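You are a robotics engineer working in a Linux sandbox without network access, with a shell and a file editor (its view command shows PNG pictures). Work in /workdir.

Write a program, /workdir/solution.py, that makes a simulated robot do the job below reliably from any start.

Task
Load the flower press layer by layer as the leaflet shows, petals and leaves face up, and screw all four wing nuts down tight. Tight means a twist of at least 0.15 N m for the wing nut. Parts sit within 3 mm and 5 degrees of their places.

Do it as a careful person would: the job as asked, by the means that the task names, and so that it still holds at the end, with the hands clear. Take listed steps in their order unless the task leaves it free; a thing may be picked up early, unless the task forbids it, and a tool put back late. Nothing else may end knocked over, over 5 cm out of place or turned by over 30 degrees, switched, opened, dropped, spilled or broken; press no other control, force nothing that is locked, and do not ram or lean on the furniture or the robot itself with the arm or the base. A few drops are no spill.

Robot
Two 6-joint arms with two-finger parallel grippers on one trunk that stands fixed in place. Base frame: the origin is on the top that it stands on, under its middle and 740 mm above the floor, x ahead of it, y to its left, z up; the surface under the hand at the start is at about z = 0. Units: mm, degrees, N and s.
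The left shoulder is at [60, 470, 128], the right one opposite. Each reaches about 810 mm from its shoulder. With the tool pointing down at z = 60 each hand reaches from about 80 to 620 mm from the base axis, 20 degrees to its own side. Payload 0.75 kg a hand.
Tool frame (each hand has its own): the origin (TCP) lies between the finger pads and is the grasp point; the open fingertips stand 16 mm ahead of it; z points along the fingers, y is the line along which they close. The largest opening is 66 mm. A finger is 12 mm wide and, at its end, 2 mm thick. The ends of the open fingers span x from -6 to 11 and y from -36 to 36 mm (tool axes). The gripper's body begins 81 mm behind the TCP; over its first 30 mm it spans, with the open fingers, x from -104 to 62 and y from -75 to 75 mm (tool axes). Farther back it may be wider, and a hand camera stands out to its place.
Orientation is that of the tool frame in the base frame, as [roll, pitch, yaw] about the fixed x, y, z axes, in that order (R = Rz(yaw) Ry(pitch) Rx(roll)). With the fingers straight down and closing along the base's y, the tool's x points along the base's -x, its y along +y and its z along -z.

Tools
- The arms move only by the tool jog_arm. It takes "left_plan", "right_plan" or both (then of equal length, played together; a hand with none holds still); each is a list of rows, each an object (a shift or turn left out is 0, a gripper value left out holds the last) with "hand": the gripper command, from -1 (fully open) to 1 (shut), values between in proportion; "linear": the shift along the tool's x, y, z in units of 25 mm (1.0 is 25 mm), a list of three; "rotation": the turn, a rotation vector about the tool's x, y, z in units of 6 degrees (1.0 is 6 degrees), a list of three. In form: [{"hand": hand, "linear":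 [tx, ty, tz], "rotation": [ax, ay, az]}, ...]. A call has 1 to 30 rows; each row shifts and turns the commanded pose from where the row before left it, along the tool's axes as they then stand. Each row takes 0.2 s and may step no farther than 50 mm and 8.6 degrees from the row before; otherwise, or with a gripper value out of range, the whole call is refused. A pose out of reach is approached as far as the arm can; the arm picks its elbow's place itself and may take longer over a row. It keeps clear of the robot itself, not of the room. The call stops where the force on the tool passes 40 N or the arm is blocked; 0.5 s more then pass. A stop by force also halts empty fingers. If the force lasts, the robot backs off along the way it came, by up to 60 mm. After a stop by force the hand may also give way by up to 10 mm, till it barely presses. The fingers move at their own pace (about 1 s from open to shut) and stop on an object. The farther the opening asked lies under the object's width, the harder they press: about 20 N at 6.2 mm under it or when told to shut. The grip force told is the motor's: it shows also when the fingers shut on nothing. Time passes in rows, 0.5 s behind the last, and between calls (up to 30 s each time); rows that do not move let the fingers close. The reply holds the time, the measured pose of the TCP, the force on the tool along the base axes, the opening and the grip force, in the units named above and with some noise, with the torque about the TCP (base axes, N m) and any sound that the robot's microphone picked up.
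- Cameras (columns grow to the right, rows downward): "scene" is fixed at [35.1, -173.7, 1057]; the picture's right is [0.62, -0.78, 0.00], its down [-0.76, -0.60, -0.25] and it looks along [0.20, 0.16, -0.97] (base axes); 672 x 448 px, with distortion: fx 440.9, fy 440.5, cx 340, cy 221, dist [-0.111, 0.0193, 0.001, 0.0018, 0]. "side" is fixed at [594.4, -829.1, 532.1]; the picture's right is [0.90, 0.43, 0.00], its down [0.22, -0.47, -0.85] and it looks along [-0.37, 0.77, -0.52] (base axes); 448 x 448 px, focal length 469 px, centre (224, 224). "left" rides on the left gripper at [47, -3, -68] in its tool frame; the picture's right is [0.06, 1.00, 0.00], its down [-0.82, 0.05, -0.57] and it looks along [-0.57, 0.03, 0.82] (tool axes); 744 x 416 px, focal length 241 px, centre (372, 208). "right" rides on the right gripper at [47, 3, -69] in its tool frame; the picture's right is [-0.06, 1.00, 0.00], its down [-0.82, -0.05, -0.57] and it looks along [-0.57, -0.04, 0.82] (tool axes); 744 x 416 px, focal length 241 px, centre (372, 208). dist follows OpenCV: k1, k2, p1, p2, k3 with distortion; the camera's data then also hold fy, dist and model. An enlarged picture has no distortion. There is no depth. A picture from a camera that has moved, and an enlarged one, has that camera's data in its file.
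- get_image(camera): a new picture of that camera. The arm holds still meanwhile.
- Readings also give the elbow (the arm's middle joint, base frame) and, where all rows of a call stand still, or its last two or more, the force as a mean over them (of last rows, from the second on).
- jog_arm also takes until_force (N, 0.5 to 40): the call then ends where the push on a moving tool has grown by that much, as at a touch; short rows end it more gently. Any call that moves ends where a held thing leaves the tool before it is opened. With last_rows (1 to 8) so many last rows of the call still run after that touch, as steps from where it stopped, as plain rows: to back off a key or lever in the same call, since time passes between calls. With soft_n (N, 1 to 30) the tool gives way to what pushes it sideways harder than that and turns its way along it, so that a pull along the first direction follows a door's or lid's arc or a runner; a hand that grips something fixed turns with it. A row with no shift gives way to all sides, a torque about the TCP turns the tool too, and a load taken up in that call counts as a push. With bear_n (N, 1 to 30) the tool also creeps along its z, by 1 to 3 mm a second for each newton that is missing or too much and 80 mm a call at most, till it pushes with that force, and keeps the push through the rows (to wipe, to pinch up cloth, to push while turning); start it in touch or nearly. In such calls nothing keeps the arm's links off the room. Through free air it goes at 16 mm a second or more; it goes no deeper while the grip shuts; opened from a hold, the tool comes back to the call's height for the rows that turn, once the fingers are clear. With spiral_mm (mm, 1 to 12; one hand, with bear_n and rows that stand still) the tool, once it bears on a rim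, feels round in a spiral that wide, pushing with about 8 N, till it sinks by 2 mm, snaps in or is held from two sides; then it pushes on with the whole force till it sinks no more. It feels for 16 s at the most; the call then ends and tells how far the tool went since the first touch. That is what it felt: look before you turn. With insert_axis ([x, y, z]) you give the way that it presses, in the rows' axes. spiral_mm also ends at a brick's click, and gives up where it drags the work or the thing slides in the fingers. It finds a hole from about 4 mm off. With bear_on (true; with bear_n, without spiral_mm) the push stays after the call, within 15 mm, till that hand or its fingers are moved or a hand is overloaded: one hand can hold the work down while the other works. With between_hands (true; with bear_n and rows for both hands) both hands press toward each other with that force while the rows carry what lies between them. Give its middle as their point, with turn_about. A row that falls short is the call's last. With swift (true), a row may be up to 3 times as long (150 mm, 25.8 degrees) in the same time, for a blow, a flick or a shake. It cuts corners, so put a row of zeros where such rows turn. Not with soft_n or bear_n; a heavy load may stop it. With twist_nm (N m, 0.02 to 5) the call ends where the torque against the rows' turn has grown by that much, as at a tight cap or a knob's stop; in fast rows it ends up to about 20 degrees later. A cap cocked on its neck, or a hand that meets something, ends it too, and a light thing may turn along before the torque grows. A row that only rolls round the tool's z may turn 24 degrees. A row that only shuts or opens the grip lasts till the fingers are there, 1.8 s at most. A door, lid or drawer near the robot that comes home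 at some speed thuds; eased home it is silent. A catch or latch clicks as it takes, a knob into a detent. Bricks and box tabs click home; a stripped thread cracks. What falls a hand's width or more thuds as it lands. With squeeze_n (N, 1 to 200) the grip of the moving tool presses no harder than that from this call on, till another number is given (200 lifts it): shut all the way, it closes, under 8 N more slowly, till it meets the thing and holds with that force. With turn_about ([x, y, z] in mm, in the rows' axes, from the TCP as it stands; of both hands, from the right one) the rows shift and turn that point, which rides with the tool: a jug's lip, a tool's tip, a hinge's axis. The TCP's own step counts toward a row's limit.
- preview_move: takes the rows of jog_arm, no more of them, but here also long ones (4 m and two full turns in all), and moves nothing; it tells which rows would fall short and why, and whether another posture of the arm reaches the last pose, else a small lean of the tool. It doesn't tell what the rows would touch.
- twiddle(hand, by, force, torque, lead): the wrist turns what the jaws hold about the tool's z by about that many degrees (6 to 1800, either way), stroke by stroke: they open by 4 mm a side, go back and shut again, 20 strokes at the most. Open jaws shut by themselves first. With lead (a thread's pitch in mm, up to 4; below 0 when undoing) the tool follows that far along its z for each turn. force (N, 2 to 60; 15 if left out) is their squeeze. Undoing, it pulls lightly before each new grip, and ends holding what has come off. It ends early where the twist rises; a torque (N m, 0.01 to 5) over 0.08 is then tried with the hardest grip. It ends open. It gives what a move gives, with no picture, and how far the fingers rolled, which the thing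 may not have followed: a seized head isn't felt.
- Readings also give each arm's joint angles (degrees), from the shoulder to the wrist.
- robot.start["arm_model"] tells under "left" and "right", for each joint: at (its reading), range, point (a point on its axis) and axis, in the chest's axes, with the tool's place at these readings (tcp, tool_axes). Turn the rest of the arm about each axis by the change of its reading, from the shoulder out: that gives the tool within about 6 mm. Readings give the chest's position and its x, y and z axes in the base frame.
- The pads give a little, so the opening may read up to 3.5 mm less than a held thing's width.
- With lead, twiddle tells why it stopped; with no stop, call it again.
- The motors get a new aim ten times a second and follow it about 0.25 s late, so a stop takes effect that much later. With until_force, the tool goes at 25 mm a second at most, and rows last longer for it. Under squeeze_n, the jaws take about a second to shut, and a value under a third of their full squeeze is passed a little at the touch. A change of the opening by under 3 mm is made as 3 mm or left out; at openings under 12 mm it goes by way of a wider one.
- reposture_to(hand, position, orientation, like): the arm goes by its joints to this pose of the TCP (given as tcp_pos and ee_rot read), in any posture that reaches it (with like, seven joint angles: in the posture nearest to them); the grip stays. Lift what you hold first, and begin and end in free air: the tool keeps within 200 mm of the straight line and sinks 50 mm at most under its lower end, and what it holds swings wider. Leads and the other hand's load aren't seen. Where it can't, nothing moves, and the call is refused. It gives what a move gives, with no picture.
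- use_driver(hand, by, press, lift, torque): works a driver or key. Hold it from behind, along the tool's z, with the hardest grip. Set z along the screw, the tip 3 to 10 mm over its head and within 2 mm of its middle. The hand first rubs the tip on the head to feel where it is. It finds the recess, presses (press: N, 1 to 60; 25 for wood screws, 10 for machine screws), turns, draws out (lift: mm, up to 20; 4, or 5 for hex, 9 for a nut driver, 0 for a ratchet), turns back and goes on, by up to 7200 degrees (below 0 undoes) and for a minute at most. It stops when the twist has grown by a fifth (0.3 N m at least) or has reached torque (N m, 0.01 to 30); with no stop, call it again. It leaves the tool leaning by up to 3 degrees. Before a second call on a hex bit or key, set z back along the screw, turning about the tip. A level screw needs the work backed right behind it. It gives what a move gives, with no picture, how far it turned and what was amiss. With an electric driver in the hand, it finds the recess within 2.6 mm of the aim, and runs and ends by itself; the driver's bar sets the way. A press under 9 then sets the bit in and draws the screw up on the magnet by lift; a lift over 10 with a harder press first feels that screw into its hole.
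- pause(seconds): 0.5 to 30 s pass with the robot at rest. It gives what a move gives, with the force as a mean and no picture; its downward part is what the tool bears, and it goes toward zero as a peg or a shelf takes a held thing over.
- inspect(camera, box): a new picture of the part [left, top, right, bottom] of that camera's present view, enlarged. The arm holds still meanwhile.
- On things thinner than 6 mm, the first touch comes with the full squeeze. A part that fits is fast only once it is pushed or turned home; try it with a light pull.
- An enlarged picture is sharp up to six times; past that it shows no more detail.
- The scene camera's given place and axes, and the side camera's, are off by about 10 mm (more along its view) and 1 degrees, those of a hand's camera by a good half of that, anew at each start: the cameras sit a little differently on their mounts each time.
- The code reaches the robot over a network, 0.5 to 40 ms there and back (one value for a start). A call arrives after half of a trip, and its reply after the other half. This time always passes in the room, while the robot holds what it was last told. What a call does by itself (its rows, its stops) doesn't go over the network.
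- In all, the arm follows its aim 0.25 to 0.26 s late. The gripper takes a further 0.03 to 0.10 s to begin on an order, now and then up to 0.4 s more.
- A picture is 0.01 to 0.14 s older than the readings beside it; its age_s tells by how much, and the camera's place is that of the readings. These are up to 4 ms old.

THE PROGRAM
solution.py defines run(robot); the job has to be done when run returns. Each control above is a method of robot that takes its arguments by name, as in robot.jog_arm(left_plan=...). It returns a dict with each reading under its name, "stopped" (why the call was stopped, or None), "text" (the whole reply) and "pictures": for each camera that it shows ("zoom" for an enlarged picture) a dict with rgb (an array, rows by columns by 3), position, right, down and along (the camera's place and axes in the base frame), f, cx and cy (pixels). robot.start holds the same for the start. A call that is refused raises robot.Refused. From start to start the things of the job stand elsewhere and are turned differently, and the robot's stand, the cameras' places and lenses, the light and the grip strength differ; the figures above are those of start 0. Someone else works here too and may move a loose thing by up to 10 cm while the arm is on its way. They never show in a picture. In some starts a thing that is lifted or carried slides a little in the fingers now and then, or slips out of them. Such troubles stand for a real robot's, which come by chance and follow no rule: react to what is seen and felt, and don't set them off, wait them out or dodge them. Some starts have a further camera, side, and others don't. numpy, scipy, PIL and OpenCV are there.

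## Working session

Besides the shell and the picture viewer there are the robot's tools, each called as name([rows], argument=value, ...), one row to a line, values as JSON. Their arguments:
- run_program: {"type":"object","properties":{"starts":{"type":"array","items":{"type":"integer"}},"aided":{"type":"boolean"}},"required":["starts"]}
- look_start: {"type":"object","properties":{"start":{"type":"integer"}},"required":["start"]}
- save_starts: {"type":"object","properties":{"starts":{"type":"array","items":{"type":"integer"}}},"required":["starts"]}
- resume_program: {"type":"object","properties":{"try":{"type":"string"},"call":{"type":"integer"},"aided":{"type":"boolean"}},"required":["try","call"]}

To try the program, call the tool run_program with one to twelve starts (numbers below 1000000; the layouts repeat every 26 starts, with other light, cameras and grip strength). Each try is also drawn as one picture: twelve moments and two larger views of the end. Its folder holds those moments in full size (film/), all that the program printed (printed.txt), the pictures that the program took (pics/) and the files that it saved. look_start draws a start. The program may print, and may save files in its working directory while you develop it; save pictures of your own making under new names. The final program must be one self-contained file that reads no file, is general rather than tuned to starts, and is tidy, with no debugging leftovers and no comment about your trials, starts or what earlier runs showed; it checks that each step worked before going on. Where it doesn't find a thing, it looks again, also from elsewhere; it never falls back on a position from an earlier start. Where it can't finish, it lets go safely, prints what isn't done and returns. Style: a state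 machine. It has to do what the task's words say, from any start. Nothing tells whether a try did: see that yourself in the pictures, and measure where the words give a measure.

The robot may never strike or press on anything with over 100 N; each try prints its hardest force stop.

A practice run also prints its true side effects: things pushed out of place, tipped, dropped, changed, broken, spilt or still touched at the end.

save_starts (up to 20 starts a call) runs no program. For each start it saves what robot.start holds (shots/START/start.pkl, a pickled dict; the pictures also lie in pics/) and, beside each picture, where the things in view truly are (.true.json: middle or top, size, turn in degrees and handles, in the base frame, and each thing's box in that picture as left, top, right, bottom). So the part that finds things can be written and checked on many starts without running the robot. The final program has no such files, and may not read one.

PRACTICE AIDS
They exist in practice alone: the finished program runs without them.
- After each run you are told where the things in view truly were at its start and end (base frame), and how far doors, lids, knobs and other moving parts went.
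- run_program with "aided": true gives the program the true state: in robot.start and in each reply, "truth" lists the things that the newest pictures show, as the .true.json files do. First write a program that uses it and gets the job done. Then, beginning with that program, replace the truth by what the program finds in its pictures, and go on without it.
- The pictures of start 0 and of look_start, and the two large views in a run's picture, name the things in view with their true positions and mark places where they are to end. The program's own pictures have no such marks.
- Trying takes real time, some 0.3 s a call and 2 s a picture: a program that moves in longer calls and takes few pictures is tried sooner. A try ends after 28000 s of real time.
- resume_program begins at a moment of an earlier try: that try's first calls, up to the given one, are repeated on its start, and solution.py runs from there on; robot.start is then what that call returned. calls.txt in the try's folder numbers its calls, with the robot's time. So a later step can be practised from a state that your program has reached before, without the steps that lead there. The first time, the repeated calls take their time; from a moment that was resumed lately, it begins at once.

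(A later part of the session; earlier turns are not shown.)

```bash
cd /workdir && sed -n 1,330p src/h_job.py
```

```text
# ---------------------------------------------------------------------------
# The job
# ---------------------------------------------------------------------------
SURE = 0.6
PARKING = {"left": shift(335, 470, 260) @ pointing_down(0), "right": shift(290, -520, 260) @ pointing_down(0)}
LOOKOUTS = {"left": [(160, 120), (290, 120), (420, 120), (420, 340), (480, 470), (290, 370), (190, 320)],
            "right": [(280, -170), (250, 50), (440, 20), (450, -170), (450, -400), (280, -400), (110, -330), (110, -130)]}
FREE_FIELD = (186, 0, 558, 208)
WRIST_ROLL = np.array([0, 0, 0, 0, 0, 1.0])
TIGHT = 0.35  # N m; well over what is asked, since the reading includes the wrist's friction
SLIP = 40  # degrees that the fingers slip on a tight nut before they meet its wings


class State(enum.Enum):
    PREPARE = enum.auto()
    CHOOSE = enum.auto()
    FIND_PRESS = enum.auto()
    CALIBRATE = enum.auto()
    SURVEY = enum.auto()
    MOVE_PRESS = enum.auto()
    MAKE_ROOM = enum.auto()
    SIGHT_PRESS = enum.auto()
    LAY_LAYER = enum.auto()
    FETCH_PART = enum.auto()
    SET_COLLAR = enum.auto()
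    START_NUT = enum.auto()
    RUN_DOWN = enum.auto()
    TIGHTEN = enum.auto()
    RECOVER = enum.auto()
    FINISH = enum.auto()
    DONE = enum.auto()


class Job:
    """A state machine. Each state is the method of its name and returns the next
    state; a step that does not work raises Trouble, which leads to RECOVER."""

    def __init__(self, robot):
        self.robot, self.room, self.press, self.parts = robot, Room(), Press(), []
        self.left, self.right = Arm(robot, "left", self.room), Arm(robot, "right", self.room)
        self.arm = self.right
        self.calibration = Calibration([self.left.body, self.right.body])
        self.calibrated, self.surveyed, self.mat = set(), set(), {}
        self.press_found, self.sighted_by = False, None
        self.drags_left, self.choices, self.troubles = 10, Counter(), Counter()
        self.loose, self.tight = [], set()
        self.origin = None
        self.state = State.PREPARE

    def run(self):
        while self.state is not State.DONE:
            try:
                self.state = getattr(self, self.state.name.lower())()
            except (Trouble, self.robot.Refused) as trouble:
                print(f"{self.state.name}: {trouble}")
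                self.troubles[self.press.progress] += 1
                self.state = State.DONE if self.state is State.FINISH else State.RECOVER

    # -- The states ---------------------------------------------------------

    def prepare(self):
        """Parks the arms, and finds from the fingers how each camera sits."""
        for arm in (self.right, self.left):
            arm.opening = 40
            arm.travel(PARKING[arm.side])
            shot = arm.shoot(box=(272, 104, 472, 216))
            shot.clear[3:-3, 3:-3] = 1
            fit = Fit(shot, fingers(arm.gap), arm.tool, 10, 0, (8, 8, 0.6, 0.6))
            fit = Fit(shot, fingers(arm.gap), fit.pose, 2, 0, (8, 8, 0.6, 0.6))
            if fit.score > 0.7:
                self.calibration.add(arm.body, fit, False)
            arm.grip(OPEN)
        return State.CHOOSE

    def choose(self):
        """Takes the first thing that is still to be done."""
        press = self.press
        self.mind()
        self.choices[press.progress] += 1
        if self.choices[press.progress] > 70:
            return State.FINISH
        if not self.press_found:
            return State.FIND_PRESS
        sheets_left = press.wanted in SHEETS
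        misplaced = self.drags_left and not press.collars and awkwardness(press.pose, sheets_left) > (
            25 if press.layers else 8)
        with_left = sheets_left and (press.pose[1, 3] > 0 or not misplaced)
        for arm in [self.right] + [self.left] * bool(with_left):
            if arm not in self.surveyed:
                self.use(arm)
                return State.SURVEY if arm in self.calibrated else State.CALIBRATE
        hemmed_in = [] if misplaced or press.layers else self.hemmed_in()
        if any(self.can_grip(part) for part in hemmed_in):
            return State.MAKE_ROOM
        if misplaced or (hemmed_in and self.drags_left):
            return State.MOVE_PRESS
        self.use(self.left if sheets_left else self.right)
        if press.wanted in LEAFLET:
            return State.LAY_LAYER if self.sighted_by is self.arm else State.SIGHT_PRESS
        if self.loose:
            return State.RUN_DOWN
        if press.wanted:
            part = self.next_part()
            if part.lies or tilt_of(self.choose_grip(part)) < 179:
                return State.FETCH_PART
            return State.SET_COLLAR if part.kind is COLLAR else State.START_NUT
        return State.TIGHTEN if len(self.tight) < 4 else State.FINISH

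    def find_press(self):
        """Looks for the press where it was last, and then all over the table."""
        press = self.press
        places = [] if press.pose is None else [(self.arm, press.pose[:2, 3])]
        for arm, place in places + [(self.right, place) for place in self.lookouts("right")]:
            self.use(arm)
            rough = arm not in self.calibrated
            guesses = hunt(self.overlook(place), PLANK, press.top - 7, 7, True, 3)
            if press.pose is not None:
                guesses = [guess @ turn(2, 180 * (abs(wrap(yaw_of(guess) - yaw_of(press.pose))) > 90))
                           for guess in guesses]
            for guess in guesses:
                shot = arm.shoot_at(press.shape, guess, 30)
                fit = fit_wood(shot, press.shape, guess, [0, 1] if press.collars else range(2, 6), rough)
                if press.wanted is BOARD:
                    closed = fit_wood(shot, Press(LEAFLET).shape, guess, [6, 7], rough)
                    if closed.score > max(0.72, fit.score):
                        fit = closed
                        press.layers.append(BOARD)
                if fit.score > 0.72 and (press.layers or fit.score > fit_wood(shot, BOARD.shape, guess, [1], rough).score):
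                    press.pose = level(*fit.pose[:2, 3], 0, yaw_of(fit.pose))
                    if not press.layers:
                        self.calibration.new_place(press.pose)
                        self.calibration.add(arm.body, fit, True)
                        press.pose = self.calibration.places[-1]
                    self.press_found, self.sighted_by = True, None
                    return State.CHOOSE
        raise Trouble("the press is not to be seen")

    def calibrate(self):
        """Looks at the bare base from the postures that tell most about the arm's errors.
        That also corrects the other arm, so what it has surveyed is out of date."""
        arm, calibration = self.arm, self.calibration
        views = []
        for yaw, lean, distance in itertools.product(range(-180, 180, 30), (-10, 5, 20, 35), (230, 320, 420)):
            tool = arm.viewpoint(carry(self.press.pose, [0, 0, 30]), yaw, lean, distance)
            if tool[2, 3] > 130 and arm.effort(tool) < 22 and not self.room.intrusion(carry(tool, HAND_POINTS), 30):
                views.append((tool, distance))
        misses = 0
        while calibration.count(arm.body) < 8:
            views = [view for view in views if arm.solve(view[0]) is not None]
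            if misses > 2 or not views:
                raise Trouble("the views of the base do not agree")
            count, base = calibration.count(arm.body), calibration.places[-1]
            gains = [calibration.gain(arm.body, arm.body.joints(tool), distance) if count > 1
                     else -abs(distance - 320) - abs(arm.body.joints(tool)[[3, 5]]).sum() for tool, distance in views]
            arm.travel(views.pop(np.argmax(gains))[0])
            shot = arm.shoot_at(BASE, base, 12 if count > 2 else 40)
            if count > 2:
                fit = Fit(shot, BASE, base, 6, 2, (6, 4, 1.5, 2))
            else:
                fit = fit_wood(shot, BASE, Fit(shot, BASE, base, 30, 8, (20, 10, 4, 8), warm=True).pose, range(2, 6), True)
            if fit.score > 0.72:
                calibration.add(arm.body, fit, True)
            misses += calibration.count(arm.body) <= count
        self.press.pose = calibration.places[-1]
        self.calibrated.add(arm)
        self.surveyed.clear()
        self.room.forget()
        return State.CHOOSE

    def survey(self):
        """Finds the parts on this arm's side, and where the table is free."""
        arm = self.arm
        others = [part for part in self.parts if (part.kind in SHEETS) == (arm is self.right)]
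        shots, found = [], []
        for place in self.lookouts(arm.side):
            shots.append(self.overlook(place))
            if arm is self.left:
                self.find_sheets(shots[-1], found)
            else:
                self.find_board(shots[-1], found)
                self.find_small_parts(shots[-1], found)
        self.parts = others + found
        for shot in shots:
            self.room.carve(shot, [self.press] + [part for part in self.parts if part.kind not in SHEETS])
        self.room.build()
        self.surveyed.add(arm)
        return State.CHOOSE

    def move_press(self):
        """Pulls the press by a stud toward where the arms work well, after clearing its way."""
        press = self.press
        arms = [arm for arm in (self.right, self.left) if arm in self.calibrated]
        parts = [part for part in self.parts if part.kind not in SHEETS]
        stuck = [part for part in parts if not self.can_grip(part)]
        self.mind()
        try:
            pulls, blocking = plan_drag(press, arms, parts, stuck, press.wanted in SHEETS)
        except Trouble:
            self.drags_left = 0
            return State.CHOOSE
        if blocking:
            self.use(self.right)
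            self.set_aside(blocking[0], [pose for pull in pulls for pose in pull.path])
            return State.CHOOSE
        pull, arm = pulls[0], pulls[0].arm
        self.use(arm)
        self.drags_left -= 1

        def on_stud(height):
            return shift(*press.stud(pull.number)[:2, 3], height) @ pull.grip

        arm.opening = 26
        arm.travel(on_stud(STUD_TOP - press.top + 20))
        for slack in (8, 2, 2):
            self.sight(slack)
            if slack > 2 or apart(arm.tool, on_stud(0)) > 1.2:
                arm.settle(on_stud(STUD_TOP - press.top), 0.8)
        self.go_down(on_stud(0))
        arm.grip(0, squeeze_n=200)
        if arm.gap < 3:
            raise Trouble("the fingers missed the stud")
        self.press_found, held = False, arm.tool
        way = pull.end - pull.start
        for share in np.r_[np.linspace(0, 1, 2 + int(pull.length / 25))[1:], 1, 1]:
            trailing = arm.goal[:3, 3] - arm.tool[:3, 3]
            if np.linalg.norm(trailing) > 35 or arm.send(arm.line(shift(*(way * share + 0.8 * trailing)) @ held, 12)):
                break
        press.pose = Pull(press.pose, pull.number, shift(*(arm.tool - held)[:2, 3]) @ press.pose).path[-1]
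        arm.play([arm.joints - arm.lag] * 2)
        arm.grip(26)
        arm.rise(130)
        return State.CHOOSE

    def make_room(self):
        """Takes a part away from beside the press while the hand still gets at it."""
        self.use(self.right)
        self.set_aside(next(part for part in self.hemmed_in() if self.can_grip(part)), [self.press.pose])
        return State.CHOOSE

    def sight_press(self):
        """Measures the press from the posture in which the next layer will be laid,
        and counts that layer if it is there already."""
        arm, press, kind = self.arm, self.press, self.press.wanted
        arm.opening = kind.opening
        arm.travel(self.seat(kind) @ shift(z=STUD_TOP + 28) @ layer_grip(kind))
        bottom = press.top
        fit = self.spot(kind.shape, press.pose @ shift(z=bottom), 5, (2, 1.5, 1, 2), 2)
        if fit.score > SURE and (fit.share([1]) > 0.4 if kind is BOARD else kind_of_sheet(fit, self.mat[arm]) is kind):
            press.layers.append(kind)
        self.sight(5)
        place = press.pose @ shift(z=bottom)
        if press.top > bottom and np.linalg.norm(to_twist(inverse(place) @ fit.pose)[:3]) > 3.5:
            press.layers.pop()
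        if press.top > bottom:
            self.parts = [part for part in self.parts if apart(part.pose, place) > 20]
        elif any(apart(part.pose, place) < 5 for part in self.parts):
            raise Trouble(f"the {kind.name} does not lie in its place")
        self.sighted_by = arm if (press.wanted in SHEETS) == (kind in SHEETS) else None
        return State.CHOOSE

    def lay_layer(self):
        """Takes the next sheet or the board, and lets it down between or over the studs."""
        arm, press, kind = self.arm, self.press, self.press.wanted
        part, grip, seat = self.next_part(), layer_grip(kind), self.seat(kind)
        self.sighted_by = None
        self.mind(part)
        part.pose = easiest([(0, part.frame @ turn(2, flip)) for flip in (0, 180)],
                            lambda frame: arm.effort(frame @ grip, kind.opening, Room.CLUTTER))
        self.pick(part, grip)
        over = seat @ shift(z=STUD_TOP + 30)
        if kind is not BOARD:
            arm.travel(easiest([(0, over @ shift(y=side) @ grip) for side in (-100, 100)],
                               lambda tool: arm.effort(tool) + apart(tool, arm.tool) / 50))
            self.check_load()
            fit = self.spot(press.shape, press.pose, 5, (3, 2, 0.7, 2), 2)
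            if fit.score < 0.45 or apart(fit.pose, press.pose) > 3.5:
                raise Trouble("the press is not where it was")
        arm.travel(over @ grip)
        for _ in range(3):
            self.line_up(seat @ shift(z=STUD_TOP + 8), grip)
            if self.thread(seat @ shift(z=STUD_TOP - 10)):
                break
            arm.rise(arm.tool[2, 3] + 25, 8)
        else:
            raise Trouble(f"the {kind.name} catches on the studs")
        jut = -carry(inverse(arm.hold), finger_points(arm.gap))[:, 2].min()
        self.go_down(seat @ shift(z=press.top + (-2 if kind is BOARD else 1.5 + max(0, jut))) @ inverse(arm.hold), 6)
        if kind is BOARD:
            tips = Shape([stud(place, press.top + BOARD.height) for place in STUDS], [], board_solids(press.top))
            shot = arm.shoot_at(tips, seat, 10)
            if best_fit(Fit(shot, tips, seat, slack, 0, (2, 2, 1, 1)) for slack in (0, 3)).score < 0.45:
                raise Trouble("the studs do not show through the board")
        self.let_go(seat @ shift(z=press.top))
        return State.SIGHT_PRESS

    def fetch_part(self):
        """Brings the next collar or nut to where, and as, it can be taken from straight above."""
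        self.set_aside(self.next_part(), [self.press.pose])
        return State.CHOOSE

    def set_collar(self):
        arm, press = self.arm, self.press
        number = min(set(range(4)) - press.collars)
        part = self.next_part()
        self.pick(part, self.choose_grip(part))
        for _ in range(3):
            foot, tool = self.hold_over(number, 0)
            arm.lower(shift(z=press.top + 4 - STUD_TOP - 6) @ tool, 4)
            self.check_load()
            middle = carry(inverse(foot) @ arm.carried, UP * 4.5)
            if apart(middle, UP) < 3 and middle[2] < STUD_TOP - 1:
                break
            arm.rise(arm.tool[2, 3] + 25, 8)
        else:
            raise Trouble("the collar catches on the stud")
        place = foot @ shift(z=press.top)
        self.let_go(place)
        arm.rise(110)
        fit = self.spot(COLLAR.shape, place, 3, (2, 2, 0.5, 0.1), 0)
        if fit.score < SURE or np.linalg.norm(fit.pose[:3, 3] - place[:3, 3]) > 3:
            raise Trouble("the collar is not on its stud")
        press.collars.add(number)
        self.parts.remove(part)
        return State.CHOOSE

    def start_nut(self):
        """Sets an upright nut on a stud and turns it till the thread has taken it."""
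        arm, press = self.arm, self.press
```

```bash
cd /workdir && sed -n 330,724p src/h_job.py
```

```text
        arm, press = self.arm, self.press
        number = min(set(range(4)) - set(press.nuts))
        part = self.next_part()
        self.pick(part, self.choose_grip(part))
        for _ in range(3):
            foot, tool = self.hold_over(number, -130)
            self.go_down(shift(z=-10) @ tool, 3)
            self.roll(160, 12)
            place = foot @ shift(z=STUD_TOP - 2)
            fit = self.spot_nut(levelled(place))
            if fit.score > SURE and apart(fit.pose, place) < 2.5 and fit.pose[2, 3] < place[2, 3] + 2:
                break
            stopped = arm.send(arm.line(shift(z=30) @ arm.goal, 6))
            if stopped or arm.gap < 5:
                break
        else:
            raise Trouble("the nut does not take the thread")
        press.nuts[number] = inverse(press.pose) @ place
        self.loose.append(number)
        self.parts.remove(part)
        self.let_go(place)
        return State.RUN_DOWN

    def run_down(self):
        """Spins a nut down, in half turns, till it is close over its collar."""
        arm = self.arm
        self.reach_nut(self.loose[0], 8)
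        for stroke in range(9):
            if stroke:
                self.roll(-20, 22)
            arm.grip(0, squeeze_n=200)
            stopped = arm.gap > 15.5 or self.roll(160, 18 if stroke < 6 else 9, twist_nm=0.1)
            arm.grip(NUT.opening)
            if stopped:
                break
        self.loose.pop(0)
        arm.rise(125)
        return State.CHOOSE

    def tighten(self):
        """Gives a nut one slow stroke. The nuts take turns, crosswise, till none gives any more."""
        arm, press = self.arm, self.press
        number = next(iter(press.nuts))
        self.reach_nut(number, 4.5)
        arm.grip(0, squeeze_n=200)
        if not 9 < arm.gap < 15.5:
            raise Trouble("the fingers are not on the nut")
        first = arm.joints[5]
        while arm.aim[5] < 160 and arm.torque[2] < TIGHT:
            self.roll(arm.aim[5] + (2 if arm.torque[2] > 0.2 else 5), 5)
        tight = arm.torque[2] >= TIGHT
        self.tight = self.tight | {number} if tight and arm.joints[5] - first < SLIP + 20 else set()
        if tight:
            press.nuts[number] = press.nuts.pop(number)
        self.roll(arm.joints[5] - 2, 5)
        arm.grip(NUT.opening)
        arm.rise(125)
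        return State.CHOOSE

    def recover(self):
        """Puts back what the hand holds, and has everything looked for anew."""
        if self.troubles[self.press.progress] > 8:
            return State.FINISH
        self.press_found = False
        self.surveyed.discard(self.arm)
        self.empty_hand()
        return State.CHOOSE

    def finish(self):
        press = self.press
        missing = [f"the {kind.name} is not laid" for kind in LEAFLET[len(press.layers):]]
        missing += [f"{4 - len(done)} {what}" for done, what in (
            (press.collars, "collars are not on"), (self.tight, "wing nuts are not tight")) if len(done) < 4]
        print("Not done: " + "; ".join(missing) if missing else "The press is loaded and screwed down.")
        self.empty_hand()
        self.mind()
        self.arm.travel(PARKING[self.arm.side])
        return State.DONE

    # -- Looking ------------------------------------------------------------

    def use(self, arm):
        """Only one arm is over the work at a time."""
        if arm is not self.arm:
            self.arm.travel(PARKING[self.arm.side])
            self.arm = arm

    def mind(self, but=None, press=None):
        """Has the hand keep clear of the press and of all parts but one."""
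        things = self.parts + [press or self.press] * (self.press.pose is not None)
        self.room.furnish([thing for thing in things if thing is not but])

    def lookouts(self, side):
        """The places to look at; they shift after each trouble."""
        count = self.troubles[self.press.progress]
        return LOOKOUTS[side] + carry(turn(2, 137 * count), [50 * (count > 1), 0, 0])[:2]

    def overlook(self, place):
        """A picture of the table around a place."""
        arm = self.arm
        arm.opening = OPEN
        options = [(abs(lean - 4) + abs(yaw) / 4 + (400 - distance) / 5, (yaw, lean, distance))
                   for yaw in range(-90, 91, 15) for lean in range(-20, 41, 6) for distance in (400, 350)]

        def effort(view):
            tool = arm.viewpoint(np.r_[place, 0], *view)
            return 2 * arm.effort(tool) + self.room.intrusion(carry(tool, HAND_POINTS), 30)

        arm.travel(arm.viewpoint(np.r_[place, 0], *easiest(options, effort, 300)))
        return arm.shoot(box=FREE_FIELD)

    def find_sheets(self, shot, found):
        self.mat[self.arm] = colour_of_mat(shot)
        for guess in hunt(shot, SHEET, RACK_TOP + 3, 2.5, False, 12):
            if all(apart(guess, thing.pose) > 25 for thing in found + [self.press]):
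                fit = Fit(shot, CARD.shape, guess @ shift(z=RACK_TOP), 4, 4, (4, 2, 0.7, 4))
                kind = fit.score > 0.75 and kind_of_sheet(fit, self.mat[self.arm])
                if kind and shot.shows(carry(fit.view, kind.shape.corners)).mean() > 0.7:
                    found.append(Part(kind, levelled(fit.pose)))

    def find_board(self, shot, found):
        if BOARD not in self.press.layers + [part.kind for part in found]:
            for guess in hunt(shot, PLANK, 8, 5, True, 3):
                if apart(guess, self.press.pose) > 60:
                    fit = fit_wood(shot, BOARD.shape, guess, [1], False)
                    if fit.score > 0.72:
                        found.append(Part(BOARD, levelled(fit.pose)))
                        return

    def find_small_parts(self, shot, found):
        for point in specks(shot, [self.press] + [part for part in found if part.kind is BOARD]):
            if all(apart(point, part.pose) > 20 for part in found):
                score, part = fit_small_part(self.arm.shoot_at(NUT.shape, shift(*point), 15), point)
                if score > SURE:
                    found.append(part)

    def spot(self, shape, pose, slack, doubt, slack_yaw):
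        """Fits a thing near where it should be, in an enlarged picture."""
        arm = self.arm
        shot = arm.shoot_at(shape, pose, 8 + slack)
        if arm.load:
            shot.cover(arm.load.shape, arm.carried, 2)
        return best_fit((Fit(shot, shape, pose, slack * share, slack_yaw * share, doubt) for share in (1, 0.4, 0)), 0.8)

    def sight(self, slack):
        """Measures anew where the press stands."""
        fit = self.spot(self.press.shape, self.press.pose, slack, (3, 2, 0.7, 3), slack / 2)
        if fit.score < 0.5:
            raise Trouble("the press is not where it was")
        self.press.pose = levelled(fit.pose, STUD_TOP)

    def spot_stud(self, number):
        """The pose of a stud's foot, from its tip near the place that the whole press has given."""
        press, foot = self.press, self.press.stud(number)
        floor = press.top + COLLAR.height * (number in press.collars)
        tip = Shape([stud((0, 0), floor - 3)], [(circle(2.05, 16), STUD_TOP)], [prism(circle(20), 0, floor)])
        fit = self.spot(tip, foot, 2, (1.5, 0.1, 0.1, 0.1), 0)
        return levelled(fit.pose, STUD_TOP) if fit.score > 0.5 and apart(fit.pose, foot) < 1.5 else foot

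    def spot_nut(self, pose):
        """Fits an upright nut near a place, however it is turned."""
        shot = self.arm.shoot_at(NUT.shape, pose, 10)
        return best_fit((Fit(shot, NUT.shape, pose @ shift(z=z) @ turn(2, yaw), 3, 15, (2, 2, 0.5, 10))
                         for z in (0, -3) for yaw in range(0, 180, 30)), 0.85)

    def check_load(self):
        """Measures how the load sits in the fingers; returns how far it has shifted there."""
        arm, shape = self.arm, self.arm.load.shape
        shot = arm.shoot_at(shape, arm.carried, 14)
        pivot = arm.tool @ shift(4, 0, FINGERTIP - 4)
        round_one = arm.load.kind is COLLAR
        fits = (Fit(shot, shape, pivot @ shift(x=slide) @ turn(1, pitch) @ inverse(pivot) @ arm.carried,
                    3, 0 if round_one else 3, (2, 2, 3, 0.1 if round_one else 3))
                for slide in (0, -6, 6) for pitch in (0, -8, 8, -16, 16, -26, 26))
        fit = next(fits)
        if fit.score < 0.8:
            fit = max(fit, best_fit(fits), key=lambda other: other.score + 0.15 * (other is fit))
        if fit.score < 0.5 or arm.gap < 5:
            raise Trouble(f"the {arm.load.kind.name} is not in the fingers as it should be")
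        shifted = np.linalg.norm(carry(fit.pose, shape.corners) - carry(arm.carried, shape.corners), axis=1).max()
        arm.hold = inverse(arm.tool) @ fit.pose
        return shifted

    # -- Handling -----------------------------------------------------------

    def next_part(self):
        """The part to take next: an upright one, and the nearest to the press."""
        parts = [part for part in self.parts if part.kind is self.press.wanted]
        if not parts:
            raise Trouble(f"no {self.press.wanted.name} is to be seen")
        return min(parts, key=lambda part: (part.lies, apart(part.pose, self.press.pose)))

    def seat(self, kind):
        """The press's pose, turned end for end if the arm lays a layer better so."""
        return easiest([(0, self.press.pose @ turn(2, flip)) for flip in (0, 180)], lambda seat: max(
            self.arm.effort(seat @ shift(z=z) @ layer_grip(kind), floor=STUD_TOP + 20)
            for z in (self.press.top + 2, STUD_TOP + 8)), 150)

    def choose_grip(self, part, press=None):
        """The right hand's best grip on the board, a collar or a nut."""
        kind = part.kind
        if kind is BOARD:
            grips = [(0, turn(2, flip) @ layer_grip(BOARD)) for flip in (0, 180)]
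        elif part.droop:
            grips = [(abs(lean + 14) / 4, side_grip(kind, yaw, lean if yaw == 0 else -lean))
                     for yaw in (0, 180) for lean in (-28, -14, 0)]
        elif part.lies:
            grips = [(0, tipping_grip(kind))] + [(15 + abs(lean) / 4 + yaw % 180 / 4, side_grip(kind, yaw, lean))
                                                 for yaw in range(0, 360, 90) for lean in (-28, -14, 0, 14, 28)]
        else:
            grips = [(lean and 12 + lean / 3, upright_grip(kind, yaw, lean))
                     for yaw in range(0, 360, 15 if kind is COLLAR else 180) for lean in (0, 10, 20, 30)]
        self.mind(part, press)
        return easiest(grips, lambda grip: self.right.effort(part.frame @ grip, part.opening))

    def can_grip(self, part, press=None):
        try:
            return self.choose_grip(part, press) is not None
        except Trouble:
            return False

    def hemmed_in(self):
        """The parts from which the loaded press would keep the hand."""
        loaded = Press(LEAFLET, self.press.pose)
        return [part for part in self.parts if part.kind not in SHEETS
                and distance(part, [loaded.pose]) < 60 and not self.can_grip(part, loaded)]

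    def go_down(self, tool, pace=9, exact=False):
        stopped = (self.arm.creep if exact else self.arm.lower)(tool, pace)
        if stopped:
            raise Trouble(stopped)

    def pick(self, part, grip):
        """Homes in on a part by sight, grips it and lifts it a little."""
        arm, kind = self.arm, part.kind
        hover = np.ptp(carry(part.pose, part.shape.corners)[:, 2]) - carry(grip, [4, 0, FINGERTIP])[2] + 11
        tilt, yaw = (4 if part.lies else 1), (0 if kind is COLLAR and not part.lies else 1)
        arm.opening = part.opening
        arm.travel(shift(z=hover + 42) @ part.frame @ grip)
        for attempt in range(5):
            slack = 3 if attempt else 10
            fit = self.spot(part.shape, part.pose, slack, (slack / 2.5 + 1, 2, tilt, 0.1 + 4 * yaw), 0.7 * slack * yaw)
            if fit.score < SURE:
                raise Trouble(f"the {kind.name} is not where it was")
            part.pose = fit.pose
            miss = carry(inverse(arm.tool), (shift(z=hover) @ part.frame @ grip)[:3, 3])
            if attempt and abs(miss[1]) < 1.2 and np.linalg.norm(miss) < 3:
                break
            arm.settle(shift(z=hover) @ part.frame @ grip, 0.8)
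        self.origin = part.frame @ grip
        self.go_down(self.origin, 7, exact=True)
        arm.ease()
        arm.grip(0, squeeze_n=6 if part.lies else kind.squeeze)
        arm.load, arm.hold = part, inverse(arm.tool) @ part.pose
        if arm.gap < 5:
            raise Trouble(f"the fingers missed the {kind.name}")
        arm.rise(arm.tool[2, 3] + 14, 8)
        self.check_load()

    def let_go(self, pose):
        """Opens the fingers on a part that should come to rest in a pose."""
        arm, part = self.arm, self.arm.load
        arm.grip(part.opening)
        part.pose, arm.load = pose, None

    def set_aside(self, part, path):
        """Takes a part to a roomy spot off the press's path. A lying one is stood up there
        if the grip allows it; if not, it is laid so that the next grip will."""
        arm, kind = self.arm, part.kind
        grip = self.choose_grip(part)
        swing, then = 0, grip if kind is BOARD else upright_grip(kind, 0, 0)
        if part.lies and not part.droop and np.allclose(grip, tipping_grip(kind)):
            swing = 70
        elif part.lies:
            swing, then = part.droop, tipping_grip(kind)
        load = np.vstack([carry(inverse(part.frame @ grip) @ part.pose, part.shape.corners), finger_points(0)])
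        put = grounded(turn(1, -swing) @ grip, load)
        frame = easiest(self.free_spots(part, path),
                        lambda frame: sum(arm.effort(frame @ way, part.opening) for way in (put, then)))
        self.pick(part, grip)
        arm.travel(shift(z=30) @ frame @ put)
        self.check_load()
        tool = grounded(frame @ put, np.vstack([carry(arm.hold, part.shape.corners), finger_points(arm.gap)]))
        arm.settle(shift(z=15) @ tool, 2)
        self.go_down(tool, 6, exact=True)
        self.let_go(arm.carried)
        arm.play(arm.line(arm.goal @ shift(z=-45), 15))
        if kind is not BOARD:
            point = carry(part.pose, part.shape.corners).mean(0)
            score, seen = fit_small_part(arm.shoot_at(NUT.shape, shift(*point), 15), point)
            if score < SURE or seen.kind is not kind:
                raise Trouble(f"the {kind.name} has not stayed where it was put")
            part.pose = seen.pose

    def free_spots(self, part, path):
        """Places on the table for a part, each with a bias against the far ones."""
        room = 115 if part.kind is BOARD else 50
        others = [other for other in self.parts if other is not part]
        for reach, heading in itertools.product(range(260, 441, 30), range(-30, 80, 6)):
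            spot = (shift(*SHOULDERS["right"][:2]) @ turn(2, heading) @ shift(reach))[:3, 3]
            if (self.room.at(self.room.space, spot) > room and all(apart(spot, pose) > room + 100 for pose in path)
                    and all(apart(spot, other.pose) > room + (85 if other.kind is BOARD else 10) for other in others)):
                yield from ((apart(spot, part.pose) / 40, shift(*spot) @ turn(2, yaw)) for yaw in range(0, 360, 20))

    def hold_over(self, number, wrist):
        """Brings the collar or nut in the hand just over a stud's tip, by sight, with the wrist
        near an angle. Returns the poses of the stud's foot and of the tool."""
        arm, press = self.arm, self.press

        def over(foot, yaw, height):
            if tilt_of(pointing_down(0) @ arm.hold) > 12:
                raise Trouble(f"the {arm.load.kind.name} hangs aslant in the fingers")
            return foot @ level(0, 0, STUD_TOP + height, yaw) @ inverse(arm.hold)

        def effort(yaw):
            low = over(press.stud(number), yaw, -10)
            cost = arm.effort(low, arm.load.opening, STUD_TOP + 1)
            return cost if np.isinf(cost) else cost + abs(arm.need(low)[5] - wrist) / 8

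        yaw = easiest([(0, yaw) for yaw in range(0, 360, 10)], effort)
        arm.travel(over(press.stud(number), yaw, 50))
        self.check_load()
        self.sight(10)
        arm.settle(over(press.stud(number), yaw, 32), 1)
        self.sight(2)
        foot = self.spot_stud(number)
        self.check_load()
        arm.settle(over(foot, yaw, 6), 0.45)
        return foot, over(foot, yaw, 6)

    def empty_hand(self):
        """Puts a load back where it was taken, opens the fingers and rises."""
        arm = self.arm
        if arm.load and arm.gap > 5:
            arm.travel(shift(z=25) @ self.origin)
            arm.settle(shift(z=15) @ self.origin, 2)
            arm.lower(shift(z=1) @ self.origin, 5)
        arm.grip(arm.load.opening if arm.load else max(arm.opening, NUT.opening))
        arm.load = None
        arm.rise(140)

    def line_up(self, goal, grip):
        """Brings the layer in the hand to a pose, by sight."""
        arm = self.arm
        for attempt in range(5):
            self.check_load()
            if tilt_of(grip @ arm.hold) > 9:
                raise Trouble(f"the {arm.load.kind.name} hangs aslant in the fingers")
            corners = carry(inverse(goal) @ arm.carried, at_height(STUDS, 0))
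            if attempt and np.linalg.norm(corners[:, :2] - STUDS, axis=1).max() < 0.9:
                return
            arm.settle(goal @ inverse(arm.hold), 0.5)

    def thread(self, goal):
        """Lowers the load past the studs' tips; tells whether it went freely."""
        arm = self.arm
        stopped = arm.lower(goal @ inverse(arm.hold), 4)
        return self.check_load() < 3.5 and not stopped and arm.carried[2, 3] < goal[2, 3] + 4

    # -- Screwing -----------------------------------------------------------

    def reach_nut(self, number, height):
        """Brings the open fingers round a nut on its stud, their tips at a height over its collar."""
        arm, press = self.arm, self.press

        def around(above):
            nut = press.pose @ press.nuts[number]
            nut[2, 3] = press.pose[2, 3] + press.top + COLLAR.height
            return min((nut @ body_grip(flip, height + above) for flip in (0, 180)),
                       key=lambda tool: abs(70 + arm.body.joints(tool)[5]))

        arm.opening = NUT.opening
        arm.travel(around(50))
        self.sight(10)
        for attempt in range(4):
            fit = self.spot_nut(press.pose @ press.nuts[number])
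            if fit.score < SURE or apart(fit.pose, press.stud(number)) > 4:
                raise Trouble("the nut is not to be seen on its stud")
            press.nuts[number] = inverse(press.pose) @ levelled(fit.pose)
            if attempt and apart(arm.tool, around(0)) < 1:
                break
            if abs(arm.joints[5] - arm.need(around(25))[5]) > 15:
                self.roll(arm.need(around(25))[5], 22)
            arm.settle(around(25), 0.6)
        self.go_down(around(0), 6, exact=True)

    def roll(self, angle, step, **options):
        """Turns the wrist alone to an angle, by so many degrees a row. Returns why it stopped short, or None."""
        arm = self.arm
        way = angle - arm.aim[5]
        return arm.send(arm.aim + np.outer(np.linspace(0, way, 2 + int(abs(way) / step))[1:], WRIST_ROLL), **options)


def run(robot):
    Job(robot).run()
```

```bash
cd /workdir && cat src/a_geometry.py src/b_things.py
```

```text
import enum
import itertools
from collections import Counter
from typing import NamedTuple

import cv2
import numpy as np
from scipy.spatial import ConvexHull
from scipy.spatial.transform import Rotation

cv2.setNumThreads(1)

# ---------------------------------------------------------------------------
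# Geometry. Poses are 4 x 4 matrices; lengths are in mm, angles in degrees.
# A twist is a shift followed by a rotation vector in radians.
# ---------------------------------------------------------------------------
UP = np.array([0.0, 0.0, 1.0])
DEG = np.pi / 180


def turn(axis, angle):
    """The pose that turns by an angle about the x (0), y (1) or z (2) axis."""
    c, s = np.cos(angle * DEG), np.sin(angle * DEG)
    i, j = (axis + 1) % 3, (axis + 2) % 3
    pose = np.eye(4)
    pose[i, i], pose[i, j], pose[j, i], pose[j, j] = c, -s, s, c
    return pose


def shift(x=0.0, y=0.0, z=0.0):
    pose = np.eye(4)
    pose[:3, 3] = x, y, z
    return pose


def level(x, y, z, yaw):
    """The pose of a thing that stands level."""
    return shift(x, y, z) @ turn(2, yaw)


def inverse(pose):
    result = np.eye(4)
    result[:3, :3] = pose[:3, :3].T
    result[:3, 3] = -pose[:3, 3] @ pose[:3, :3]
    return result


def carry(pose, points):
    return np.asarray(points, float) @ pose[:3, :3].T + pose[:3, 3]


def from_twist(twist):
    pose = shift(*twist[:3])
    pose[:3, :3] = cv2.Rodrigues(np.array(twist[3:], float))[0]
    return pose


def to_twist(pose):
    return np.r_[pose[:3, 3], Rotation.from_matrix(pose[:3, :3]).as_rotvec()]


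def adjoint(pose):
    """Takes twists from a frame's own axes to those in which its pose is given."""
    axes = pose[:3, :3]
    return np.block([[axes, np.cross(pose[:3, 3], axes.T).T], [np.zeros((3, 3)), axes]])


def yaw_of(pose):
    return bearing(pose[:2, 0])


def tilt_of(pose):
    return np.arccos(np.clip(pose[2, 2], -1, 1)) / DEG


def wrap(angle, period=360.0):
    return (angle + period / 2) % period - period / 2


def apart(a, b):
    """The horizontal distance between two poses or points."""
    a, b = (p[:2, 3] if np.ndim(p) == 2 else np.asarray(p)[:2] for p in (a, b))
    return np.hypot(*(a - b))


def bearing(vector):
    return np.arctan2(vector[1], vector[0]) / DEG


def levelled(pose, height=0):
    """Takes the tilt out of a pose, leaving its point at a height in place."""
    return level(*(carry(pose, UP * height) - UP * height), yaw_of(pose))


def pointing_down(yaw, lean=0.0):
    """A tool orientation. The camera is on the side opposite to the yaw, and a
    positive lean takes the wrist to that side too."""
    return turn(2, yaw) @ turn(1, 180 - lean)


def rectangle(a, b):
    return np.array([(a, -b), (a, b), (-a, b), (-a, -b)], float)


def circle(radius, count=32):
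    angles = np.arange(count) * 2 * np.pi / count
    return radius * np.c_[np.cos(angles), np.sin(angles)]


def at_height(outline, z):
    return np.c_[outline, np.full(len(outline), z)]


class Solid:
    """A convex body, given by its outlines at several heights."""

    def __init__(self, *layers, place=np.eye(4)):
        corners = carry(place, np.vstack([at_height(*layer) for layer in layers]))
        hull = ConvexHull(corners)
        self.corners = corners[hull.vertices]
        self.planes = np.unique(hull.equations.round(5), axis=0)

    def hides(self, eye, points, margin):
        """Tells for each point whether the body, grown by a margin, lies before it."""
        near = self.planes[:, :3] @ eye + self.planes[:, 3] - margin
        far = points @ self.planes[:, :3].T + self.planes[:, 3] - margin
        crossing = near / np.where(near == far, 1e-9, near - far)
        enter = np.where((near > 0) & (far <= 0), crossing, 0).max(1)
        leave = np.where((near <= 0) & (far > 0), crossing, 1).min(1)
        return (enter < leave) & ~((near > 0) & (far > 0)).any(1)


def prism(outline, bottom, top, place=np.eye(4)):
    return Solid((outline, bottom), (outline, top), place=place)


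class Shape:
    """What a camera sees of a thing: the outlines of its convex solids, and
    rims (outline, height), which show from above. Screens hide what lies
    behind them, but their own edges do not count."""

    def __init__(self, solids, rims=(), screens=()):
        self.solids, self.screens = solids, list(screens)
        self.rims = [at_height(*rim) for rim in rims]
        self.corners = np.vstack([solid.corners for solid in solids])

    def hides(self, eye, points, margin):
        return np.any([solid.hides(eye, points, margin) for solid in self.solids + self.screens], axis=0)


# ---------------------------------------------------------------------------
# The parts of the press, each with its origin under its middle, and the hand
# ---------------------------------------------------------------------------
STUDS = rectangle(62, 28)[[0, 2, 1, 3]]
STUD_TOP = 73.3
BASE_TOP = 22.2
RACK_TOP = 16.0
PLANK = rectangle(75, 41)
SHEET = np.array([(73, -11), (73, 11), (54, 30), (-54, 30),
                  (-73, 11), (-73, -11), (-54, -30), (54, -30)], float)
WING = np.array([(6.3, 2.8), (11.2, 4.5), (16, 11.3), (16.35, 16.2), (14, 19), (9.2, 18), (5.1, 8.9)])
OPEN = 66.0
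FINGERTIP = 16.0


def ring(radius, height, bevel=0.35, place=np.eye(4)):
    return Solid((circle(radius - bevel), 0), (circle(radius), bevel),
                 (circle(radius), height - bevel), (circle(radius - bevel), height), place=place)


def stud(place, bottom):
    return Solid((circle(3, 16), bottom), (circle(3, 16), STUD_TOP - 1.7), (circle(2.05, 16), STUD_TOP),
                 place=shift(*place))


def board_solids(bottom):
    knob = Solid((circle(8), 19.5), (circle(13), 24.5), (circle(13), 34.5), (circle(8.5), 38.5), place=shift(z=bottom))
    return [prism(PLANK, bottom, bottom + 12.7), knob]


def sheet(thickness):
    return Shape([prism(SHEET, 0, thickness)], [(SHEET, thickness)])


class Kind(NamedTuple):
    """A kind of part: its height, how wide the hand opens for it and how hard it squeezes."""
    name: str
    shape: Shape
    height: float
    opening: float
    squeeze: float


CARD = Kind("card", sheet(3), 3, OPEN, 5)
PINK = Kind("pink blotter", sheet(2), 2, OPEN, 5)
GREEN = Kind("green blotter", sheet(2), 2, OPEN, 5)
WHITE = Kind("white blotter", sheet(2), 2, OPEN, 5)
PAD = Kind("pad", sheet(5), 5, OPEN, 5)
BOARD = Kind("top board", Shape(board_solids(0), [(PLANK, 12.7)]), 12.5, 50, 200)
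COLLAR = Kind("collar", Shape([ring(9, 9)], [(circle(8.65), 9), (circle(4.5), 9)]), 9, 38, 12)
NUT = Kind("wing nut", Shape([ring(7.05, 9.1)] + [prism(WING, -1.45, 1.45, turn(2, side) @ turn(0, 90))
                                                  for side in (0, 180)]), 19, 42, 12)
SHEETS = (CARD, PINK, GREEN, WHITE, PAD)
LEAFLET = (CARD, PINK, CARD, GREEN, CARD, WHITE, CARD, PAD, BOARD)
BASE = Shape([prism(PLANK, 0, 8.7), prism(PLANK, 8.7, BASE_TOP)] + [stud(place, BASE_TOP) for place in STUDS],
             [(PLANK, BASE_TOP)])

RADIUS = {COLLAR: 9, NUT: 7.05}
DROOP = 29.5  # degrees by which a lying nut may have tipped onto its wings


def lying(kind, x, y, heading, droop=0):
    """The pose of a collar or wing nut that lies on the table, its axis along a heading."""
    tipped = shift(9.1) @ turn(1, droop) @ shift(-9.1)
    return level(x, y, 0, heading) @ tipped @ shift(z=RADIUS[kind]) @ turn(2, 90) @ turn(0, 90)


class Part:
    """A loose part, and where it was last seen."""

    def __init__(self, kind, pose):
        self.kind, self.pose = kind, pose

    @property
    def shape(self):
        return self.kind.shape

    @property
    def lies(self):
        return tilt_of(self.pose) > 45

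    @property
    def droop(self):
        return DROOP if tilt_of(self.pose) > 90 + DROOP / 2 else 0

    @property
    def opening(self):
        return 50 if self.lies and self.kind is NUT else self.kind.opening

    @property
    def frame(self):
        """The frame that grips refer to: level, unless the part rests aslant."""
        if self.lies:
            return level(*self.pose[:2, 3], 0, bearing(self.pose[:2, 2]))
        return self.pose if self.kind in LEAFLET and tilt_of(self.pose) > 3 else levelled(self.pose)


class Press:
    """The base and what is on it. Collars and nuts are kept by the number of their stud."""

    def __init__(self, layers=(), pose=None):
        self.pose = pose
        self.layers, self.collars, self.nuts = list(layers), set(), {}

    @property
    def wanted(self):
        """The kind of part that goes on next, if there is one."""
        if BOARD not in self.layers:
            return LEAFLET[len(self.layers)]
        return COLLAR if len(self.collars) < 4 else NUT if len(self.nuts) < 4 else None

    @property
    def progress(self):
        return len(self.layers) + len(self.collars) + len(self.nuts)

    @property
    def top(self):
        return BASE_TOP + sum(kind.height - 0.15 for kind in self.layers)

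    def stud(self, number):
        return self.pose @ shift(*STUDS[number])

    @property
    def shape(self):
        if not self.layers:
            return BASE
        if BOARD not in self.layers:
            return Shape(BASE.solids, [(PLANK, BASE_TOP)], [prism(SHEET * [1.01, 1.03], BASE_TOP, self.top)])
        under = self.top - BOARD.height
        screens = [prism(SHEET, BASE_TOP, under)]
        screens += [ring(10, 9, place=shift(*STUDS[k], self.top)) for k in self.collars]
        screens += [ring(17, 26, place=shift(*STUDS[k], self.top + COLLAR.height)) for k in self.nuts]
        return Shape(BASE.solids[:2] + [stud(place, self.top) for place in STUDS] + board_solids(under),
                     [(PLANK, self.top)], screens)


def fingers(gap, with_roots=False):
    """The fingers in the tool's frame."""
    def section(back, front, inner, outer, side):
        return np.array([(x, side * (gap / 2 + y)) for x in (back, front) for y in (inner, outer)])

    solids = [Solid((section(-1.0, 8.8, 0, 1.8, side), FINGERTIP), (section(-17.7, 15.1, 4.3, 29.5, side), -30))
              for side in (1, -1)]
    if with_roots:
        solids += [prism(section(-30, 20, 6, 120, side), -58, -27) for side in (1, -1)]
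    return Shape(solids)


def lattice(pitch, *sections):
    """Points that fill a body given by its sections (z, x from and to, y from and to)."""
    def spaced(first, last):
        return np.linspace(first, last, 2 + int(np.max(np.abs(np.subtract(last, first))) // pitch))

    return np.array([(x, y, z) for first, last in zip(sections, sections[1:]) for z, *box in spaced(first, last)
                     for x in spaced(*box[:2]) for y in spaced(*box[2:])])


FINGER_POINTS = np.vstack([lattice(4.5, (16, -1, 9, 0, 2), (-5, -10, 12, 2, 15)),
                           lattice(9, (-5, -10, 12, 2, 15), (-30, -22, 18, 4, 30))])
HAND_POINTS = np.vstack([lattice(18, (-32, -22, 22, -62, 62), (-70, -22, 22, -62, 62)),
                         lattice(18, (-75, -30, 30, -75, 75), (-105, -30, 30, -75, 75)),
                         lattice(18, (-68, 35, 64, -15, 15), (-98, 35, 64, -15, 15)),
                         lattice(18, (-88, -122, -112, -24, 24), (-115, -137, -50, -24, 24), (-150, -100, -45, -24, 24)),
                         lattice(30, (-110, -40, 40, -40, 40), (-250, -40, 40, -40, 40))])


def finger_points(gap):
    return np.vstack([(FINGER_POINTS + [0, gap / 2, 0]) * [1, side, 1] for side in (1, -1)])


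def pinch(height, yaw, lean, depth):
    """A grip whose fingertips reach a depth past a point above a part's origin."""
    return shift(z=height) @ pointing_down(yaw, lean) @ shift(-4, 0, depth - FINGERTIP)


def layer_grip(kind):
    """Sheets are taken by their long edges, the board by its knob."""
    return pinch(27, 90, -12, 7) if kind is BOARD else pinch(kind.height / 2, 0, -22, 3.5)


def side_grip(kind, yaw, lean):
    """A grip on a lying collar or nut, with the fingertips just clear of the table.
    Across its axis, a nut is taken by its wing tips."""
    along = 14 if kind is NUT and yaw % 180 == 0 else 4.5
    grip = shift(along, 0, RADIUS[kind]) @ pointing_down(yaw, lean) @ shift(-4 - lean / 14, 0, -10)
    lowest = carry(grip, finger_points(0))[:, 2].min()
    return grip @ shift(z=(lowest - 0.8) / np.cos(lean * DEG))


def body_grip(yaw, height, lean=0):
    """A grip on the body of an upright nut, with its wings between the fingers."""
    return shift(z=height + lean / 8) @ pointing_down(yaw, lean) @ shift(-1.5, 0, -FINGERTIP)


def upright_grip(kind, yaw, lean):
    return pinch(4.5, yaw, lean, 3) if kind is COLLAR else body_grip(yaw, 1.5, lean)


def grounded(tool, load):
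    """A tool pose, raised or lowered till the lowest of some points (tool frame) is just over the table."""
    return shift(z=0.5 - carry(tool, load)[:, 2].min()) @ tool


def tipping_grip(kind):
    """The grip from which the wrist can tip a lying part upright."""
    return side_grip(kind, 0, -28)
```

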